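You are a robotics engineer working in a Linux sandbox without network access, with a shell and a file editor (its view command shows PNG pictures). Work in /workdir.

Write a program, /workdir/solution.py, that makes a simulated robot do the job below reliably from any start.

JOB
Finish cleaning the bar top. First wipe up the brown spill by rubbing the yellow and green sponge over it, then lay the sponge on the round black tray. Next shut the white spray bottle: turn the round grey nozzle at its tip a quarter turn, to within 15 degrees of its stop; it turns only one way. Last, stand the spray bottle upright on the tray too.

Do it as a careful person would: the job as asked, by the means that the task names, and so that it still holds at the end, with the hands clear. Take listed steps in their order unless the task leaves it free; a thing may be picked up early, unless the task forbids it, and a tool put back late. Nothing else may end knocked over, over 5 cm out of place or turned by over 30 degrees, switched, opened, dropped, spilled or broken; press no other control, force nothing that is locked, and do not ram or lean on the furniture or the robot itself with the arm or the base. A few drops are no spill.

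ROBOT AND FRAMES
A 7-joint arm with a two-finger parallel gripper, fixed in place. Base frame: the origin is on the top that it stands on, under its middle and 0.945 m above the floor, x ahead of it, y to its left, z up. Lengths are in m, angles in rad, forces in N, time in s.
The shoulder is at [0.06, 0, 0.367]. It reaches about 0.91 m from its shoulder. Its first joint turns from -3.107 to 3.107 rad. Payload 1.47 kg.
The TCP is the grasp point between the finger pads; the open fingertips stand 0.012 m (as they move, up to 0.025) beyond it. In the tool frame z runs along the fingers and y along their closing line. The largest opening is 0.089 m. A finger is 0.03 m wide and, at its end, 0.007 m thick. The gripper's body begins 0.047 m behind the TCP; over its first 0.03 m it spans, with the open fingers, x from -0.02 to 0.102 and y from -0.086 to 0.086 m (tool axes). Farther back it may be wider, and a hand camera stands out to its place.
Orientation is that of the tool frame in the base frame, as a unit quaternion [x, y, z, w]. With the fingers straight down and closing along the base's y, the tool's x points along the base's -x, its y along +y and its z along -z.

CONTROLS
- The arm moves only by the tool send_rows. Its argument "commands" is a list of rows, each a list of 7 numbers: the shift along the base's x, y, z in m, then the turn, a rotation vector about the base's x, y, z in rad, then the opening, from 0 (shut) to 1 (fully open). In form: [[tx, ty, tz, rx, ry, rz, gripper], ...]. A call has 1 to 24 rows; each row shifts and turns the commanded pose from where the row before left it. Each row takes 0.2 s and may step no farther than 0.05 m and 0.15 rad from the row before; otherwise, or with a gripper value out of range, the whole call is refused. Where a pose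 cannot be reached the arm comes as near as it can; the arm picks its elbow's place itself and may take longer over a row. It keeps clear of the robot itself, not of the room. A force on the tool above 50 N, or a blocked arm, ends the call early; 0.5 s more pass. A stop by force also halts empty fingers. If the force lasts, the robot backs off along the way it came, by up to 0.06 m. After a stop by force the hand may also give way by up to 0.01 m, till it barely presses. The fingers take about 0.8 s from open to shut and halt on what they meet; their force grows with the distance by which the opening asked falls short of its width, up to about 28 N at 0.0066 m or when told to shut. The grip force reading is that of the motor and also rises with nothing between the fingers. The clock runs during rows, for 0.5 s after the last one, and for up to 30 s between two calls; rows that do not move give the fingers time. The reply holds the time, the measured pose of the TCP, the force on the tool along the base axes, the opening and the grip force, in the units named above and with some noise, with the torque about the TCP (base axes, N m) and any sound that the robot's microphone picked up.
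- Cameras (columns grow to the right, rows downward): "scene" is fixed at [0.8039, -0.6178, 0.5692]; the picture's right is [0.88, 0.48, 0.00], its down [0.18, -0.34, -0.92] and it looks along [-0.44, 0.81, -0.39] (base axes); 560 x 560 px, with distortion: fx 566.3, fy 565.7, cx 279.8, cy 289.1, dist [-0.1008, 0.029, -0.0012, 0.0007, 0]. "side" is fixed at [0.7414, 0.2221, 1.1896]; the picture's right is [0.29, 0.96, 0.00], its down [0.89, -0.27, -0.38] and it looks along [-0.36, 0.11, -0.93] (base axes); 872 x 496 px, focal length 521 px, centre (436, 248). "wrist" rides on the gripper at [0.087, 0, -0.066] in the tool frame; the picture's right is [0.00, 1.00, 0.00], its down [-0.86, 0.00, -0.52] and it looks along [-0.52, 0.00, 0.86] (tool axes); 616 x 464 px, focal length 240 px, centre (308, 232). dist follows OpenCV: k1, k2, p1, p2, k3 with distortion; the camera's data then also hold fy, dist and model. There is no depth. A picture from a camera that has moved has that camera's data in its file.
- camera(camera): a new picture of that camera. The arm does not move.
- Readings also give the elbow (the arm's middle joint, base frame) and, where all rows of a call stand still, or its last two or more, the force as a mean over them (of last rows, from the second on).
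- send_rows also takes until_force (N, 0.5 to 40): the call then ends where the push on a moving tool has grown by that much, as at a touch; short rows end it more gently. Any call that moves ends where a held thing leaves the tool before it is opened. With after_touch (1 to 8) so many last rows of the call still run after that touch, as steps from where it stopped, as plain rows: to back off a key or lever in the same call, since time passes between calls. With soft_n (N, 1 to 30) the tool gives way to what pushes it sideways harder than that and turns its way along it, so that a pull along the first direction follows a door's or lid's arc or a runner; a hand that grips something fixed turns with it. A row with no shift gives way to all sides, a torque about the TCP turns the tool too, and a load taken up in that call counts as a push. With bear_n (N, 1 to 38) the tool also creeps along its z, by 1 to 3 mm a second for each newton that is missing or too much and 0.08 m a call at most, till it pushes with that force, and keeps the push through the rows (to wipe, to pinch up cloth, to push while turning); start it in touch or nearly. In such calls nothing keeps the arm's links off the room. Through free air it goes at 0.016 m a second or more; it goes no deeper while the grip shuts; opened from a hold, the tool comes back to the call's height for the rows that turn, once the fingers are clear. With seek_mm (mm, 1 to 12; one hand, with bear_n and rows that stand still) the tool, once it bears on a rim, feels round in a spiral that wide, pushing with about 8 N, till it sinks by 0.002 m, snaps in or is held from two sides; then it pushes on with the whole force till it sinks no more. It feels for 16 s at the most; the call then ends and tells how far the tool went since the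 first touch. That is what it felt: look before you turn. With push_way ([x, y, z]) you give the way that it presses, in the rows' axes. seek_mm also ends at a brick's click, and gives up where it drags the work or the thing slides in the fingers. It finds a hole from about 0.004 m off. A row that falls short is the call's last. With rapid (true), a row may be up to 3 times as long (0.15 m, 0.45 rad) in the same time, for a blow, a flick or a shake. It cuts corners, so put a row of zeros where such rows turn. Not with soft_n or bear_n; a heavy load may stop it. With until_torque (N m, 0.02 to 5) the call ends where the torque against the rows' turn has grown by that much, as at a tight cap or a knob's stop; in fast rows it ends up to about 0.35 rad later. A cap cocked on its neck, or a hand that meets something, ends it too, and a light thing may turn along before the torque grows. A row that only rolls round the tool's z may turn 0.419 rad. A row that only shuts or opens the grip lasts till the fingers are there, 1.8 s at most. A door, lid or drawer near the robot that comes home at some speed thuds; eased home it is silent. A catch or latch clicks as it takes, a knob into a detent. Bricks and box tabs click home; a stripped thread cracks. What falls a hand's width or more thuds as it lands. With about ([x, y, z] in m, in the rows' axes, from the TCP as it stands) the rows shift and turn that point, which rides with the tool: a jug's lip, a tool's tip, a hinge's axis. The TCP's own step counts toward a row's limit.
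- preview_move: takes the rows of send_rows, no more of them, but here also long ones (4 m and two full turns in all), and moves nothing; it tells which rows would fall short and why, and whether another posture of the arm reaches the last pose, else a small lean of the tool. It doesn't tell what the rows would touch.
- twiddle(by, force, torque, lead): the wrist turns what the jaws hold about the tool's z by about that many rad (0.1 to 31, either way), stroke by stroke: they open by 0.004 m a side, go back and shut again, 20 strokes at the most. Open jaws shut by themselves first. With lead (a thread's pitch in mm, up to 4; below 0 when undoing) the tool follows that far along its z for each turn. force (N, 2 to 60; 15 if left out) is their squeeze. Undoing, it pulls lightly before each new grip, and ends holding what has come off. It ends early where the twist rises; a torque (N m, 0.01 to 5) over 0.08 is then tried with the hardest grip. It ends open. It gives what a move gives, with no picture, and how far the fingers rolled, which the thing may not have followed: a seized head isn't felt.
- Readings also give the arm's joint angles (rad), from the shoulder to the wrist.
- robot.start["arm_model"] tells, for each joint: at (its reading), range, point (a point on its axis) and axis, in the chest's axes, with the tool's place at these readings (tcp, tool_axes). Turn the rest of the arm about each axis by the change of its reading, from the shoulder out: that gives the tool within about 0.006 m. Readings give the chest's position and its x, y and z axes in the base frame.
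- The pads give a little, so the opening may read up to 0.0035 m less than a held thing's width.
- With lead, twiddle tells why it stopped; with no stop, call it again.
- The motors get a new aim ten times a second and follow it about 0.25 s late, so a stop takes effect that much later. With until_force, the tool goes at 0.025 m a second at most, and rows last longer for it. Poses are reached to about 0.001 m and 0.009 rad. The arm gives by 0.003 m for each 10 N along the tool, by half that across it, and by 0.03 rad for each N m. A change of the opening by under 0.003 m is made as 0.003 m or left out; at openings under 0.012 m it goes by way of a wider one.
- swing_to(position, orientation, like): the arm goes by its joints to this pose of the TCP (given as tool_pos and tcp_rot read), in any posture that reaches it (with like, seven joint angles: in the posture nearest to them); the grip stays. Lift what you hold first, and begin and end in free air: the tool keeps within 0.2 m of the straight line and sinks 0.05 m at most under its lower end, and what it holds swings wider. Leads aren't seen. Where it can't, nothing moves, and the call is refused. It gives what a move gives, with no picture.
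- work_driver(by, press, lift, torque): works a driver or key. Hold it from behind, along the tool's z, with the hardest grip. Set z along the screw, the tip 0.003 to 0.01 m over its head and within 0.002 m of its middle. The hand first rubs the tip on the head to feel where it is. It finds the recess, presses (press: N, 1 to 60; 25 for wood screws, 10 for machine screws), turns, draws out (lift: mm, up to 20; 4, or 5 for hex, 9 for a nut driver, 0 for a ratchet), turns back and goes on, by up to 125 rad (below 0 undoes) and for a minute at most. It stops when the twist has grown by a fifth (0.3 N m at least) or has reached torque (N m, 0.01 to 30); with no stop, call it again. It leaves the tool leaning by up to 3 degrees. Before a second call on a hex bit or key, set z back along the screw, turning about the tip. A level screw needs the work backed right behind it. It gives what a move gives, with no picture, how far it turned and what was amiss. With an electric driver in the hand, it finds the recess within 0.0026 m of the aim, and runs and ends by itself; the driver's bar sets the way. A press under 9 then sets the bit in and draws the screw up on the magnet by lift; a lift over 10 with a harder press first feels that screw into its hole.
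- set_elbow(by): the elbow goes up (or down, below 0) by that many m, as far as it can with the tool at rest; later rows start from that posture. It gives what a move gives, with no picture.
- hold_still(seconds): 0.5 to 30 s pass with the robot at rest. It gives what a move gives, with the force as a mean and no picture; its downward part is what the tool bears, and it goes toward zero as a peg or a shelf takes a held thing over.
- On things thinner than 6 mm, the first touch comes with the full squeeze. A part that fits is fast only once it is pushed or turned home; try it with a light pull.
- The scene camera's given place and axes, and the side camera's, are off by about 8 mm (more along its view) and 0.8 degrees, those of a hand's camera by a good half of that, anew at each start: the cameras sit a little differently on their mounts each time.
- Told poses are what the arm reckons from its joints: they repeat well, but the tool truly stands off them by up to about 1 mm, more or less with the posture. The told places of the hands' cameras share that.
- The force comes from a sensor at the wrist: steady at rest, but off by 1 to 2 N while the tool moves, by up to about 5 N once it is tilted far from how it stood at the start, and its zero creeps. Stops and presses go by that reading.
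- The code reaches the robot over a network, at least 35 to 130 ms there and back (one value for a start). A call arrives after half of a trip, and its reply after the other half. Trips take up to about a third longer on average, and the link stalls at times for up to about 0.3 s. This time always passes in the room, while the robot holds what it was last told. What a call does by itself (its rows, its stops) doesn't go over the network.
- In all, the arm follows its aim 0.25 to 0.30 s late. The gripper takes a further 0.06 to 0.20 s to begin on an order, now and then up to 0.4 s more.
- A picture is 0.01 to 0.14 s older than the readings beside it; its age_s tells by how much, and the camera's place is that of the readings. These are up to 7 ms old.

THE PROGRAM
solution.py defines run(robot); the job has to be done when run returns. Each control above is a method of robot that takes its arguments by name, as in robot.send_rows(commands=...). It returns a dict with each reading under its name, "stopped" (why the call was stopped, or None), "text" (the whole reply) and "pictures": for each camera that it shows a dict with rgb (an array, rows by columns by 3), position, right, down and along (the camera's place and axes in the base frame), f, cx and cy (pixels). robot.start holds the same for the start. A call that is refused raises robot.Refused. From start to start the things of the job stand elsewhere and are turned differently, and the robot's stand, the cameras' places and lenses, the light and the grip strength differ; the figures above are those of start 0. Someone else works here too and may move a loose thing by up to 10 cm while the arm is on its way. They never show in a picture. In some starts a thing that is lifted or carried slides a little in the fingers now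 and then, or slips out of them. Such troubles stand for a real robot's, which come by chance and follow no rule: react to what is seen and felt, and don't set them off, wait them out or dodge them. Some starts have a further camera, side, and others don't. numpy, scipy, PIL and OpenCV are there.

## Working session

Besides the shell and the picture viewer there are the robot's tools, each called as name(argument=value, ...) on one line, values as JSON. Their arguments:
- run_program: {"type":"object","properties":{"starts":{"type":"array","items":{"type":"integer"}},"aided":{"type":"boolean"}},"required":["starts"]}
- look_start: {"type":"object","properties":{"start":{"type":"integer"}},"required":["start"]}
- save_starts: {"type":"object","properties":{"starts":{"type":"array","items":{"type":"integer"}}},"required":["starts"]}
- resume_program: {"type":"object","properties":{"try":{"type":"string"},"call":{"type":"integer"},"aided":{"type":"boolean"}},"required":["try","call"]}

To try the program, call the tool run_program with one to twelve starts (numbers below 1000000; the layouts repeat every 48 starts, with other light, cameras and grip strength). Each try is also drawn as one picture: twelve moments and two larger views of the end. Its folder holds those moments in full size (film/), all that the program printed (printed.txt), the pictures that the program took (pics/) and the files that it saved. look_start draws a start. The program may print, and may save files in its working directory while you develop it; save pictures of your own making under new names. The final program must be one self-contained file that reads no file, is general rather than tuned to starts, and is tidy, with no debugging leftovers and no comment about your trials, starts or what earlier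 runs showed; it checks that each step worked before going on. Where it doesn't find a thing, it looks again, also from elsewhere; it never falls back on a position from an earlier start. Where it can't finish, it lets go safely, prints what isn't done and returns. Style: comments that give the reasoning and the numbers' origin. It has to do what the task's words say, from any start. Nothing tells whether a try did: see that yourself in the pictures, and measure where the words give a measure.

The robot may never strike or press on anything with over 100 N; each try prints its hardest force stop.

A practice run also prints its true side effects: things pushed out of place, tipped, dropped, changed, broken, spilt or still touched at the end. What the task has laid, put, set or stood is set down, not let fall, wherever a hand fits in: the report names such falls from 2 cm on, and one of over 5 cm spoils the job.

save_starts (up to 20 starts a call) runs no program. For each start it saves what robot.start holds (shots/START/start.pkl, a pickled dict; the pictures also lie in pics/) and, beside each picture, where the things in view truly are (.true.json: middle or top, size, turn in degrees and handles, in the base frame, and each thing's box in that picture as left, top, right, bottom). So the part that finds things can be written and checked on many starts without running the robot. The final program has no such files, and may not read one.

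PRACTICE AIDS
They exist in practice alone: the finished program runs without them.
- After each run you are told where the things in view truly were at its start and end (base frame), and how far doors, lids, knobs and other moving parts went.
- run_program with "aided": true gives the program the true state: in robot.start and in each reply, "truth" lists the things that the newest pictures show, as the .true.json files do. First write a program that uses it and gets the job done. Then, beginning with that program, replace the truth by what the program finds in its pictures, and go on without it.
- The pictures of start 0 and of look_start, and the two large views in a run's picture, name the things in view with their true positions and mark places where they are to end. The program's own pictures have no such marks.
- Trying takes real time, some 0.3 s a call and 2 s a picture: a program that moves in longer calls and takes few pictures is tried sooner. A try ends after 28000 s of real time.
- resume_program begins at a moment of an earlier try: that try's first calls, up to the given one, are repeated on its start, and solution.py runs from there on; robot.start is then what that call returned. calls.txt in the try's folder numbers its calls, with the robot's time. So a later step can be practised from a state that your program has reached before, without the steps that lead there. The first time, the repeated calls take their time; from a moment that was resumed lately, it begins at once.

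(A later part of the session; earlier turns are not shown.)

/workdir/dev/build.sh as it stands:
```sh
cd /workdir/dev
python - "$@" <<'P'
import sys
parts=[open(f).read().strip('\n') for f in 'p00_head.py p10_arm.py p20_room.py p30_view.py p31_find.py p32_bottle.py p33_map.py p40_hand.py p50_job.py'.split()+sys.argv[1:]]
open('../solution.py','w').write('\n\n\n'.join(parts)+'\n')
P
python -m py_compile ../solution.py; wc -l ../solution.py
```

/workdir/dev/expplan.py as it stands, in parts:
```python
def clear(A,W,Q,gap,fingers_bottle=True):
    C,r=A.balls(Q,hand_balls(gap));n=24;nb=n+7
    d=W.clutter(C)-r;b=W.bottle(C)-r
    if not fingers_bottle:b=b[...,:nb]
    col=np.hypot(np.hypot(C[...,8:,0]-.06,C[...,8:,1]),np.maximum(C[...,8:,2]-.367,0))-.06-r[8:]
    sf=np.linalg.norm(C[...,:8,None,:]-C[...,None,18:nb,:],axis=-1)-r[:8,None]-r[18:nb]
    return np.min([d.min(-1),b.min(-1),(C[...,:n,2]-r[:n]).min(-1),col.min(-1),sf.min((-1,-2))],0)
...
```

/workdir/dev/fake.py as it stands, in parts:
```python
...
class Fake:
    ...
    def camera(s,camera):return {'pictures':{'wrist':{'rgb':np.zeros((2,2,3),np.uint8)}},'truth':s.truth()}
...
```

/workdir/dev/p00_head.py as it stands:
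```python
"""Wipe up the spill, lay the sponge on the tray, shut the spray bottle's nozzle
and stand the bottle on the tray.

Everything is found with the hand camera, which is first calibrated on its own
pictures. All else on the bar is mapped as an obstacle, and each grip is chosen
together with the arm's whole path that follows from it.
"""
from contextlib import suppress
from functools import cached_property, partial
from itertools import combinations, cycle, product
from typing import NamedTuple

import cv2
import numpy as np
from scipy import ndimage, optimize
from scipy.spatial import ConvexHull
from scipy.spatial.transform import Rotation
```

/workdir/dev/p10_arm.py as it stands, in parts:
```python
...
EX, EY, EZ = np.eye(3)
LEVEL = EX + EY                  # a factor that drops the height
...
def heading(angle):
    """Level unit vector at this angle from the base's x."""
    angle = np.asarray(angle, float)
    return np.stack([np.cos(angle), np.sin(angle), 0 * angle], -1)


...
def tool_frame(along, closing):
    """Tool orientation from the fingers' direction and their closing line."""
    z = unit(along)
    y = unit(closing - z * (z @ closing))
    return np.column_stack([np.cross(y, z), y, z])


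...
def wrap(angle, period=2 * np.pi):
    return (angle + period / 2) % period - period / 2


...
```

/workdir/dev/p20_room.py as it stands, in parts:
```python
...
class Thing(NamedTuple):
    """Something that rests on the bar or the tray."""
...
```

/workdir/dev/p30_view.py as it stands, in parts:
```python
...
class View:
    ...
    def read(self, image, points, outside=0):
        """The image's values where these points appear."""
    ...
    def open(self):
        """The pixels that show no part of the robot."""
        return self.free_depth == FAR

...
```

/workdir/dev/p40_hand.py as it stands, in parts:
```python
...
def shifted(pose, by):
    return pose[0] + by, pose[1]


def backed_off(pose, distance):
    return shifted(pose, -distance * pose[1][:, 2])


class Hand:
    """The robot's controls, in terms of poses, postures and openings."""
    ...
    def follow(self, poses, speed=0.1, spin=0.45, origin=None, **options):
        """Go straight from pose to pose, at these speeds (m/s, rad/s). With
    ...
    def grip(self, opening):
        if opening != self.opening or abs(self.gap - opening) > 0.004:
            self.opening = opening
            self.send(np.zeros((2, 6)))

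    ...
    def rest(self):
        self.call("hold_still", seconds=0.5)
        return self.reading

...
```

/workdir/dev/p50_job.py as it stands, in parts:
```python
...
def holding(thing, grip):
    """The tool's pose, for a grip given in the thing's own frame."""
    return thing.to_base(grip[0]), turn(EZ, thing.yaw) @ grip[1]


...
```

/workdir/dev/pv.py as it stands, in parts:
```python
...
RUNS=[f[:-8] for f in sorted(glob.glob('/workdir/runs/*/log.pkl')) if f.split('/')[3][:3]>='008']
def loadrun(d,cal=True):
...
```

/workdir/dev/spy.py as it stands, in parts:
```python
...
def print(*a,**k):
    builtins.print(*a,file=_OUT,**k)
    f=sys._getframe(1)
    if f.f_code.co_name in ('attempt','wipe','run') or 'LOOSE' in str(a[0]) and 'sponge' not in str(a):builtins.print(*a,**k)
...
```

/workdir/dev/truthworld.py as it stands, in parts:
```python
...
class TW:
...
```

resume_program(try="runs/010_start100", call=163, aided=true)

```text
start 100: the program ran to its end; ended at 254 s after 17 calls; force stops 0; side effects: spray trigger is still touched; picture: runs/011_start100/film.png
truly, at the start (base frame, m): sponge middle [0.279, -0.135, 0.016]; round tray middle [0.636, -0.212, 0.012], turned -45.0 degrees; spray bottle nozzle middle [0.552, -0.629, 0.259], turned to 90.0 degrees (shut 0.0, open 90.0); spray bottle middle [0.599, -0.644, 0.135], turned -18.0 degrees
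truly, at the end (base frame, m): sponge middle [0.641, -0.138, 0.02]; round tray middle [0.636, -0.212, 0.012], turned -45.0 degrees; spray bottle nozzle middle [0.634, -0.236, 0.265], turned to 0.0 degrees (shut 0.0, open 90.0); spray bottle middle [0.674, -0.259, 0.14], turned -29.0 degrees; spray bottle trigger middle [0.644, -0.241, 0.231], turned to -0.0 degrees (shut 0.0, open 20.0); ice cube middle [0.859, -0.063, 0.221], turned -38.0 degrees; plain tall glass middle [0.887, -0.364, 0.113], turned -45.0 degrees; sugar-rimmed glass middle [0.845, -0.058, 0.113], turned -45.0 degrees; scored flap middle [0.486, -0.062, 0.095], turned to 0.0 degrees (shut 0.0, open 80.0); coaster middle [0.735, -0.445, 0.003], turned -37.0 degrees; ring pull middle [0.466, -0.053, 0.097], turned to -0.0 degrees (shut 0.0, open 85.0); lemon-lime soda can middle [0.474, -0.057, 0.05], turned -25.0 degrees; twist-off cap middle [0.481, 0.064, 0.226], turned -15.0 degrees; peach bellini bottle middle [0.481, 0.064, 0.113], turned -15.0 degrees; ice cube middle [1.014, -0.409, 0.07], turned -12.0 degrees; sugar dish middle [0.859, -0.555, 0.014], turned -45.0 degrees
truly, parts that move: spray bottle nozzle turns from 0 (shut) to 90 (open) degrees: 90 at the start, -0 to 90 on the way, 0 at the end; spray bottle trigger turns from 0 (shut) to 20 (open) degrees: -0 at the start, -0 to -0 on the way, -0 at the end; ring pull turns from 0 (shut) to 85 (open) degrees: -0 at the start, -0 to -0 on the way, -0 at the end; scored flap turns from 0 (shut) to 80 (open) degrees: 0 at the start, 0 to 0 on the way, 0 at the end; second bar drawer unit drawer slides from 0 (shut) to 475 (open) mm: 0 at the start, 0 to 0 on the way, 0 at the end
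start [0.6801, -0.2653, 0.1953] [-0.1, 1.2, -2.4] [-0.11, -0.07, 0.03] 0.0456 [0.679, -0.276, 0.139] -17.0 0
0 [0.6805, -0.2607, 0.1956] [0.9, 1.4, -4.1] [-0.09, -0.13, 0.01] 0.0456 [0.678, -0.274, 0.139] -20.0 0
1 [0.6807, -0.2556, 0.1958] [0.5, 1.2, -5.2] [-0.16, -0.14, -0.01] 0.0456 [0.677, -0.271, 0.139] -24.0 0
2 [0.6814, -0.251, 0.1964] [0.5, 1.1, -5.9] [-0.15, -0.18, 0.0] 0.0456 [0.676, -0.267, 0.139] -26.0 1
3 [0.6816, -0.2462, 0.1968] [0.1, 1.2, -4.6] [-0.09, -0.15, 0.0] 0.0456 [0.675, -0.263, 0.14] -28.0 1
4 [0.6816, -0.2408, 0.1974] [0.4, 1.0, -5.4] [-0.1, -0.18, -0.03] 0.0456 [0.674, -0.259, 0.14] -29.0 1
```

View /workdir/runs/011_start100/s.png

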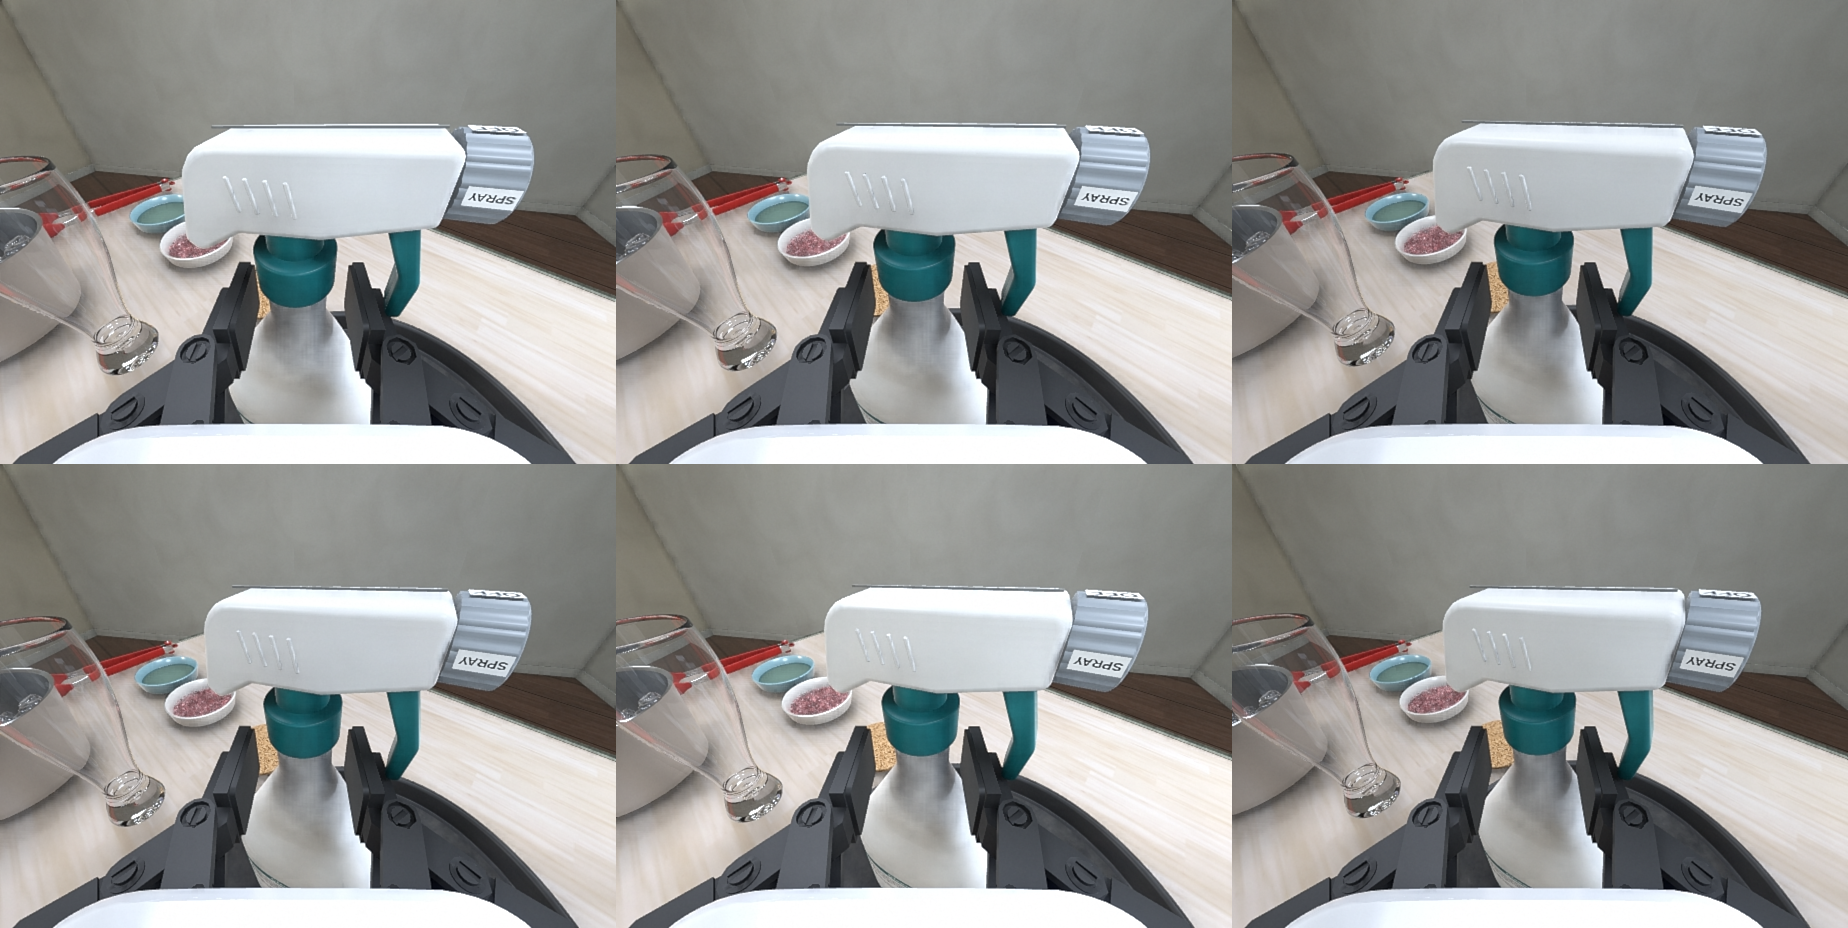

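```bash
cd /workdir/dev; cat > c25.py <<'E'
from pv import *
for d in RUNS[:16]:
    A,M,V=loadrun(d,False);o=[d[-7:]]
    for v in V:
        if '<stand_b' in v.who:
            W=TW(v.T);z=v.tool[1][:,2];b=v.T['spray bottle'];o.append('side %.0f dip %.0f tilt %s dz %.3f |'%(np.degrees(wrap(np.arctan2(-z[1],-z[0])-W.by)),np.degrees(-np.arcsin(z[2])),b['tilt'],v.tool[0][2]-b['centre'][2]+.135))
    print(*o)
E
OMP_NUM_THREADS=1 python c25.py; cat > e4.py <<'E'
def run(robot):
    h=Hand(robot,None,None);h.opening=0.046;ims=[];TR={}
    def st(tag,pic=True):
        h.rest();b={}
        if pic:
            r=robot.camera(camera='wrist');ims.append(r['pictures']['wrist']['rgb'][180:430,160:460])
            b={t['name']:t for t in r['truth']}.get('spray bottle',{});TR.update(b)
        print(tag,h.reading['tool_pos'],h.reading['ft_force'],h.reading['wrist_torque'],h.gap,b.get('centre'),b.get('yaw'),b.get('tilt'))
    st('start');ims.clear()
    for side,dip,z in ((105,6,.186),(105,6,.182),(120,6,.18),(105,12,.178)):
        yaw=np.radians(TR['yaw']);B=Thing(np.array(TR['centre'])*LEVEL+.002*heading(yaw),yaw);s,d=np.radians([side,dip])
        along=-np.cos(d)*heading(s)-np.sin(d)*EZ;pose=holding(B,(z*EZ-.011*along,tool_frame(along,heading(s+np.pi/2))))
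        print('--',side,dip,z);h.grip(.054);h.follow([backed_off(pose,.06)]);st('ready',0);h.follow([pose],speed=.04);st('at');h.grip(0);st('shut',0)
        h.follow([shifted(pose,.03*EZ)],speed=.05);st('up');h.follow([shifted(pose,-.005*EZ)],speed=.012,until_force=5.5);h.grip(h.gap+.005);h.grip(.054);st('open',0)
        h.follow([backed_off(h.pose,.06)],speed=.04);st('back')
    cv2.imwrite('s.png',np.vstack([np.hstack(ims[k::3]) for k in range(3)])[...,::-1])
E
sh build.sh e4.py
```

```text
_start0 side 120 dip -0 tilt 0 dz 0.190 | side 116 dip 0 tilt 0 dz 0.192 | side 112 dip -0 tilt 0 dz 0.191 |
_start1 side -100 dip 12 tilt 0 dz 0.207 | side -99 dip 12 tilt 0 dz 0.195 | side -98 dip 12 tilt 0 dz 0.209 |
_start2 side -60 dip 12 tilt 0 dz 0.207 | side -59 dip 12 tilt 1 dz 0.195 | side -59 dip 12 tilt 0 dz 0.209 |
_start3 side 120 dip -0 tilt 0 dz 0.190 | side 116 dip 0 tilt 0 dz 0.193 | side 116 dip -0 tilt 0 dz 0.192 |
start52 side 120 dip 12 tilt 0 dz 0.207 | side 110 dip 12 tilt 0 dz 0.196 | side 110 dip 12 tilt 0 dz 0.210 |
start53 side 120 dip 0 tilt 0 dz 0.190 | side 117 dip -0 tilt 0 dz 0.193 | side 116 dip -0 tilt 1 dz 0.193 |
start54 side 60 dip 0 tilt 0 dz 0.190 | side 61 dip -0 tilt 0 dz 0.191 | side 61 dip 0 tilt 0 dz 0.191 |
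start55 side 100 dip 12 tilt 0 dz 0.206 | side 98 dip 12 tilt 1 dz 0.194 | side 98 dip 12 tilt 0 dz 0.209 |
start56 side 120 dip -0 tilt 0 dz 0.190 | side 116 dip 0 tilt 1 dz 0.192 | side 114 dip -0 tilt 1 dz 0.191 |
start57 side 120 dip 12 tilt 0 dz 0.207 | side 108 dip 12 tilt 1 dz 0.194 | side 109 dip 12 tilt 0 dz 0.208 |
start61 side 100 dip 12 tilt 0 dz 0.207 | side 100 dip 12 tilt 0 dz 0.194 | side 100 dip 12 tilt 0 dz 0.209 |
start64 side 80 dip 12 tilt 0 dz 0.208 | side 81 dip 12 tilt 7 dz 0.194 | side 80 dip 12 tilt 0 dz 0.211 |
start67 side -120 dip 12 tilt 0 dz 0.207 | side -110 dip 12 tilt 3 dz 0.194 | side -92 dip 12 tilt 0 dz 0.210 |
start70 side 100 dip 12 tilt 0 dz 0.207 | side 100 dip 12 tilt 0 dz 0.194 | side 100 dip 12 tilt 1 dz 0.208 |
start83 side -60 dip 12 tilt 0 dz 0.207 | side -59 dip 12 tilt 0 dz 0.194 | side -59 dip 12 tilt 0 dz 0.208 |
start86 side 100 dip 12 tilt 0 dz 0.207 | side 97 dip 12 tilt 1 dz 0.194 | side 98 dip 12 tilt 0 dz 0.210 |
1908 ../solution.py
```

resume_program(try="runs/010_start100", call=144, aided=true)

```text
start 100: the program ran to its end; ended at 297 s after 71 calls; force stops 0; side effects: none; picture: runs/012_start100/film.png
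truly, at the start (base frame, m): sponge middle [0.279, -0.135, 0.016]; round tray middle [0.636, -0.212, 0.012], turned -45.0 degrees; spray bottle nozzle middle [0.552, -0.629, 0.259], turned to 90.0 degrees (shut 0.0, open 90.0); spray bottle middle [0.599, -0.644, 0.135], turned -18.0 degrees
truly, at the end (base frame, m): sponge middle [0.641, -0.138, 0.02]; round tray middle [0.636, -0.212, 0.012], turned -45.0 degrees; spray bottle nozzle middle [0.533, -0.624, 0.259], turned to 0.0 degrees (shut 0.0, open 90.0); spray bottle middle [0.581, -0.635, 0.135], turned -13.0 degrees; spray bottle trigger middle [0.545, -0.627, 0.225], turned to -0.0 degrees (shut 0.0, open 20.0); coaster middle [0.735, -0.445, 0.003], turned -37.0 degrees; sugar dish middle [0.859, -0.555, 0.014], turned -45.0 degrees; plain tall glass middle [0.887, -0.364, 0.113], turned -45.0 degrees; syrup dish middle [0.962, -0.658, 0.014], turned -45.0 degrees
truly, parts that move: spray bottle nozzle turns from 0 (shut) to 90 (open) degrees: 90 at the start, -0 to 90 on the way, 0 at the end; spray bottle trigger turns from 0 (shut) to 20 (open) degrees: -0 at the start, -0 to -0 on the way, -0 at the end; ring pull turns from 0 (shut) to 85 (open) degrees: -0 at the start, -0 to -0 on the way, -0 at the end; scored flap turns from 0 (shut) to 80 (open) degrees: 0 at the start, 0 to 0 on the way, 0 at the end; second bar drawer unit drawer slides from 0 (shut) to 475 (open) mm: 0 at the start, 0 to 0 on the way, 0 at the end
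 [0.6034, -0.5648, 0.1983] [0.1, 1.3, -0.6] [-0.09, 0.0, 0.0] 0.046 [0.599, -0.644, 0.135] -18.0 0
-- 105 6 0.186
ready [0.6045, -0.5736, 0.1936] [-0.1, 1.1, -0.6] [-0.1, 0.0, 0.03] 0.054 None None None
at [0.6011, -0.634, 0.1875] [0.2, 1.7, -0.7] [-0.12, 0.0, -0.02] 0.054 [0.599, -0.644, 0.135] -18.0 0
shut [0.601, -0.634, 0.1874] [0.1, 1.8, -0.5] [-0.1, 0.04, 0.02] 0.0353 None None None
up [0.6018, -0.6337, 0.2166] [0.0, 1.4, -8.6] [-0.02, 0.0, 0.0] 0.0313 [0.599, -0.644, 0.16] -17.0 0
open [0.602, -0.634, 0.1914] [1.4, 1.0, -1.5] [-0.05, -0.04, 0.01] 0.0531 None None None
back [0.605, -0.5737, 0.1981] [-0.1, 1.2, -0.5] [-0.07, 0.0, 0.03] 0.0536 [0.6, -0.645, 0.135] -17.0 0
-- 105 6 0.182
ready [0.6044, -0.5753, 0.1895] [0.1, 1.3, -0.9] [-0.13, 0.0, -0.03] 0.0536 None None None
at [0.6022, -0.6341, 0.1835] [-0.1, 1.2, -0.6] [-0.1, 0.0, 0.02] 0.0536 [0.6, -0.645, 0.135] -17.0 0
shut [0.6021, -0.6343, 0.1833] [0.4, 1.1, -0.6] [-0.11, -0.09, -0.01] 0.0397 None None None
up [0.6021, -0.6343, 0.2121] [0.1, 1.4, -8.8] [-0.05, -0.01, -0.01] 0.0309 [0.6, -0.645, 0.154] -16.0 1
open [0.6033, -0.6338, 0.1929] [1.4, 1.1, -1.4] [-0.08, -0.02, 0.0] 0.054 None None None
back [0.6048, -0.5746, 0.1999] [0.0, 1.3, -0.6] [-0.1, 0.0, 0.01] 0.0544 [0.601, -0.645, 0.135] -16.0 0
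-- 120 6 0.18
ready [0.5861, -0.5769, 0.1873] [0.1, 1.5, -0.6] [-0.09, -0.02, -0.08] 0.0544 None None None
at [0.6002, -0.6347, 0.181] [0.1, 0.9, -0.7] [-0.11, -0.03, -0.05] 0.0544 [0.601, -0.645, 0.135] -16.0 0
shut [0.6003, -0.6349, 0.1807] [-0.6, 2.2, -0.3] [-0.06, -0.04, -0.07] 0.0412 None None None
up [0.6007, -0.6352, 0.2106] [0.1, 1.1, -8.5] [-0.06, -0.04, -0.05] 0.0309 [0.6, -0.64, 0.153] -17.0 5
open [0.6005, -0.6345, 0.1936] [0.6, 1.5, -5.4] [-0.05, -0.14, -0.02] 0.0544 None None None
back [0.5864, -0.5776, 0.2004] [0.3, 0.9, -0.5] [-0.08, -0.02, -0.07] 0.0544 [0.582, -0.635, 0.135] -11.0 0
-- 105 12 0.178
ready [0.5788, -0.566, 0.1931] [-0.1, 1.3, -0.6] [-0.11, -0.01, -0.01] 0.0544 None None None
at [0.5838, -0.6247, 0.1803] [0.1, 1.1, -0.5] [-0.09, -0.01, -0.02] 0.0544 [0.582, -0.635, 0.135] -11.0 0
shut [0.5834, -0.6249, 0.1804] [-0.1, 1.4, -0.1] [-0.05, 0.08, 0.01] 0.0437 None None None
up [0.5828, -0.6242, 0.2036] [-1.1, 1.4, -1.8] [-0.09, -0.06, -0.01] 0.0328 [0.582, -0.635, 0.135] -13.0 0
open [0.5827, -0.6237, 0.2033] [1.5, 1.0, -1.1] [-0.07, -0.02, -0.04] 0.0536 None None None
back [0.5788, -0.5653, 0.2163] [-0.1, 1.2, -0.6] [-0.11, -0.01, 0.0] 0.054 [0.581, -0.635, 0.135] -13.0 0
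```

```bash
cd /workdir/dev; python - <<'E'
s=open('e4.py').read()
s=s.replace("h.follow([shifted(pose,.03*EZ)],speed=.05);st('up');","print(h.follow([shifted(pose,.03*EZ)],speed=.05),h.squeeze,h.gap);st('up');print(h.squeeze);")
s=s.replace("(105,12,.178))","(105,12,.178),(105,12,.178),(105,12,.186),(105,12,.2))").replace("st('ready',0);","").replace("st('at');","").replace("st('back')","h.grip(.054);st('back')")
s=s.replace("h.grip(h.gap+.005);h.grip(.054);st('open',0)","h.grip(.039);h.follow([shifted(pose,(.187-z)*EZ)]);h.grip(.058);h.follow([shifted(pose,(.179-z)*EZ)]);st('open',0)" )
s=s.replace("ims[k::3]) for k in range(3)","ims[k::2]) for k in range(2)")
open('e4.py','w').write(s)
E
sh build.sh e4.py
```

```text
1908 ../solution.py
```

resume_program(try="runs/010_start100", call=144, aided=true)

```text
start 100: the program ran to its end; ended at 367 s after 122 calls; force stops 0; side effects: none; picture: runs/013_start100/film.png
truly, at the start (base frame, m): sponge middle [0.279, -0.135, 0.016]; round tray middle [0.636, -0.212, 0.012], turned -45.0 degrees; spray bottle nozzle middle [0.552, -0.629, 0.259], turned to 90.0 degrees (shut 0.0, open 90.0); spray bottle middle [0.599, -0.644, 0.135], turned -18.0 degrees
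truly, at the end (base frame, m): sponge middle [0.641, -0.138, 0.02]; round tray middle [0.636, -0.212, 0.012], turned -45.0 degrees; spray bottle nozzle middle [0.536, -0.63, 0.259], turned to 0.0 degrees (shut 0.0, open 90.0); spray bottle middle [0.585, -0.631, 0.135], turned -2.0 degrees; spray bottle trigger middle [0.548, -0.63, 0.225], turned to -0.0 degrees (shut 0.0, open 20.0); coaster middle [0.735, -0.445, 0.003], turned -37.0 degrees; sugar dish middle [0.859, -0.555, 0.014], turned -45.0 degrees; plain tall glass middle [0.887, -0.364, 0.113], turned -45.0 degrees; syrup dish middle [0.962, -0.658, 0.014], turned -45.0 degrees
truly, parts that move: spray bottle nozzle turns from 0 (shut) to 90 (open) degrees: 90 at the start, 0 to 90 on the way, 0 at the end; spray bottle trigger turns from 0 (shut) to 20 (open) degrees: -0 at the start, -0 to -0 on the way, -0 at the end
024, -0.6348, 0.1803] [0.0, 1.4, -0.6] [-0.11, 0.0, 0.01] 0.0584 None None None
back [0.6045, -0.575, 0.1869] [-0.3, 1.5, -0.1] [-0.03, -0.01, 0.06] 0.0544 [0.601, -0.646, 0.135] -16.0 0
-- 120 6 0.18
shut [0.5995, -0.6374, 0.1817] [2.1, 1.0, -0.2] [-0.1, -0.1, -0.02] 0.0399 None None None
None 27.9 0.0309
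up [0.5999, -0.6359, 0.209] [0.0, 1.2, -8.4] [-0.05, -0.04, -0.05] 0.0309 [0.598, -0.641, 0.152] -16.0 7
27.8
open [0.6001, -0.6358, 0.1805] [-1.4, 0.5, 0.3] [-0.08, 0.02, -0.02] 0.058 None None None
back [0.5852, -0.5784, 0.1865] [-0.1, 1.2, -0.6] [-0.1, -0.04, -0.03] 0.0536 [0.587, -0.631, 0.135] -8.0 0
-- 105 12 0.178
shut [0.5873, -0.6208, 0.1798] [-0.2, 0.9, -0.7] [-0.09, -0.02, 0.04] 0.0443 None None None
stopped in row 3: the held thing left the tool; the commanded pose is now the measured one 27.6 0.0323
up [0.5874, -0.6208, 0.2005] [0.3, 0.5, -1.2] [-0.1, 0.02, -0.03] 0.0323 [0.587, -0.63, 0.135] -10.0 0
27.9
open [0.5872, -0.6203, 0.1811] [-0.1, 1.4, -0.5] [-0.1, -0.02, -0.01] 0.058 None None None
back [0.5805, -0.5616, 0.1925] [0.0, 1.3, -0.7] [-0.14, -0.03, -0.03] 0.054 [0.587, -0.631, 0.135] -9.0 0
-- 105 12 0.178
shut [0.5885, -0.6214, 0.1804] [-2.4, 2.4, 2.0] [-0.1, 0.05, -0.03] 0.0437 None None None
stopped in row 3: the held thing left the tool; the commanded pose is now the measured one 24.0 0.0328
up [0.5876, -0.6197, 0.2041] [-0.5, 1.1, -0.5] [-0.04, -0.02, -0.02] 0.0328 [0.587, -0.63, 0.135] -10.0 0
27.6
open [0.5875, -0.6208, 0.182] [0.2, 1.4, -0.6] [-0.12, -0.01, -0.05] 0.058 None None None
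back [0.5811, -0.5623, 0.1945] [0.2, 1.3, -0.4] [-0.09, -0.01, -0.05] 0.054 [0.586, -0.63, 0.135] -12.0 0
-- 105 12 0.186
shut [0.587, -0.6183, 0.189] [-1.4, 2.2, 0.0] [-0.07, 0.0, 0.05] 0.0353 None None None
None 28.5 0.0313
up [0.5879, -0.6201, 0.2194] [-0.2, 1.5, -8.6] [-0.03, -0.02, 0.02] 0.0313 [0.587, -0.631, 0.161] -13.0 0
27.5
open [0.5871, -0.6194, 0.1818] [0.4, 1.3, -0.6] [-0.11, 0.01, -0.07] 0.0575 None None None
back [0.5834, -0.5611, 0.1943] [0.0, 1.7, -0.4] [-0.1, -0.01, -0.02] 0.0536 [0.587, -0.633, 0.135] -13.0 0
-- 105 12 0.2
shut [0.5882, -0.6228, 0.2024] [-2.0, 1.5, -0.1] [-0.18, 0.05, -0.01] 0.0323 None None None
None 27.7 0.0323
up [0.5886, -0.6224, 0.2319] [0.2, 1.8, -8.3] [-0.03, -0.02, -0.05] 0.0323 [0.586, -0.63, 0.165] -2.0 1
27.6
open [0.5888, -0.6225, 0.1816] [0.1, 1.4, -0.4] [-0.1, 0.0, -0.03] 0.058 None None None
back [0.5856, -0.5641, 0.1942] [0.1, 1.4, -0.5] [-0.11, 0.0, -0.01] 0.054 [0.585, -0.631, 0.135] -2.0 0
```

```bash
cat /workdir/runs/013_start100/printed.txt
```

```text
start [0.6034, -0.5648, 0.1983] [0.1, 1.3, -0.6] [-0.09, 0.0, 0.0] 0.046 [0.599, -0.644, 0.135] -18.0 0
-- 105 6 0.186
shut [0.6008, -0.6339, 0.1875] [-0.2, 1.8, -0.5] [-0.08, 0.04, -0.08] 0.0353 None None None
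None 27.2 0.0313
up [0.6024, -0.6335, 0.2165] [0.1, 1.7, -8.5] [-0.02, -0.01, -0.01] 0.0313 [0.6, -0.643, 0.16] -17.0 0
27.1
open [0.6013, -0.6342, 0.1806] [0.4, 1.5, -0.5] [-0.08, 0.01, -0.03] 0.0584 None None None
back [0.604, -0.5747, 0.187] [0.0, 1.3, -0.7] [-0.12, 0.0, 0.03] 0.0544 [0.6, -0.645, 0.135] -17.0 0
-- 105 6 0.182
shut [0.6019, -0.6343, 0.1844] [0.4, 1.9, -0.9] [-0.12, 0.05, -0.04] 0.0384 None None None
None 27.6 0.0309
up [0.6031, -0.6354, 0.2141] [-0.1, 1.3, -8.7] [-0.03, 0.0, 0.03] 0.0309 [0.601, -0.646, 0.157] -15.0 0
28.0
open [0.6024, -0.6348, 0.1803] [0.0, 1.4, -0.6] [-0.11, 0.0, 0.01] 0.0584 None None None
back [0.6045, -0.575, 0.1869] [-0.3, 1.5, -0.1] [-0.03, -0.01, 0.06] 0.0544 [0.601, -0.646, 0.135] -16.0 0
-- 120 6 0.18
shut [0.5995, -0.6374, 0.1817] [2.1, 1.0, -0.2] [-0.1, -0.1, -0.02] 0.0399 None None None
None 27.9 0.0309
up [0.5999, -0.6359, 0.209] [0.0, 1.2, -8.4] [-0.05, -0.04, -0.05] 0.0309 [0.598, -0.641, 0.152] -16.0 7
27.8
open [0.6001, -0.6358, 0.1805] [-1.4, 0.5, 0.3] [-0.08, 0.02, -0.02] 0.058 None None None
back [0.5852, -0.5784, 0.1865] [-0.1, 1.2, -0.6] [-0.1, -0.04, -0.03] 0.0536 [0.587, -0.631, 0.135] -8.0 0
-- 105 12 0.178
shut [0.5873, -0.6208, 0.1798] [-0.2, 0.9, -0.7] [-0.09, -0.02, 0.04] 0.0443 None None None
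stopped in row 3: the held thing left the tool; the commanded pose is now the measured one 27.6 0.0323
up [0.5874, -0.6208, 0.2005] [0.3, 0.5, -1.2] [-0.1, 0.02, -0.03] 0.0323 [0.587, -0.63, 0.135] -10.0 0
27.9
open [0.5872, -0.6203, 0.1811] [-0.1, 1.4, -0.5] [-0.1, -0.02, -0.01] 0.058 None None None
back [0.5805, -0.5616, 0.1925] [0.0, 1.3, -0.7] [-0.14, -0.03, -0.03] 0.054 [0.587, -0.631, 0.135] -9.0 0
-- 105 12 0.178
shut [0.5885, -0.6214, 0.1804] [-2.4, 2.4, 2.0] [-0.1, 0.05, -0.03] 0.0437 None None None
stopped in row 3: the held thing left the tool; the commanded pose is now the measured one 24.0 0.0328
up [0.5876, -0.6197, 0.2041] [-0.5, 1.1, -0.5] [-0.04, -0.02, -0.02] 0.0328 [0.587, -0.63, 0.135] -10.0 0
27.6
open [0.5875, -0.6208, 0.182] [0.2, 1.4, -0.6] [-0.12, -0.01, -0.05] 0.058 None None None
back [0.5811, -0.5623, 0.1945] [0.2, 1.3, -0.4] [-0.09, -0.01, -0.05] 0.054 [0.586, -0.63, 0.135] -12.0 0
-- 105 12 0.186
shut [0.587, -0.6183, 0.189] [-1.4, 2.2, 0.0] [-0.07, 0.0, 0.05] 0.0353 None None None
None 28.5 0.0313
up [0.5879, -0.6201, 0.2194] [-0.2, 1.5, -8.6] [-0.03, -0.02, 0.02] 0.0313 [0.587, -0.631, 0.161] -13.0 0
27.5
open [0.5871, -0.6194, 0.1818] [0.4, 1.3, -0.6] [-0.11, 0.01, -0.07] 0.0575 None None None
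back [0.5834, -0.5611, 0.1943] [0.0, 1.7, -0.4] [-0.1, -0.01, -0.02] 0.0536 [0.587, -0.633, 0.135] -13.0 0
-- 105 12 0.2
shut [0.5882, -0.6228, 0.2024] [-2.0, 1.5, -0.1] [-0.18, 0.05, -0.01] 0.0323 None None None
None 27.7 0.0323
up [0.5886, -0.6224, 0.2319] [0.2, 1.8, -8.3] [-0.03, -0.02, -0.05] 0.0323 [0.586, -0.63, 0.165] -2.0 1
27.6
open [0.5888, -0.6225, 0.1816] [0.1, 1.4, -0.4] [-0.1, 0.0, -0.03] 0.058 None None None
back [0.5856, -0.5641, 0.1942] [0.1, 1.4, -0.5] [-0.11, 0.0, -0.01] 0.054 [0.585, -0.631, 0.135] -2.0 0
```

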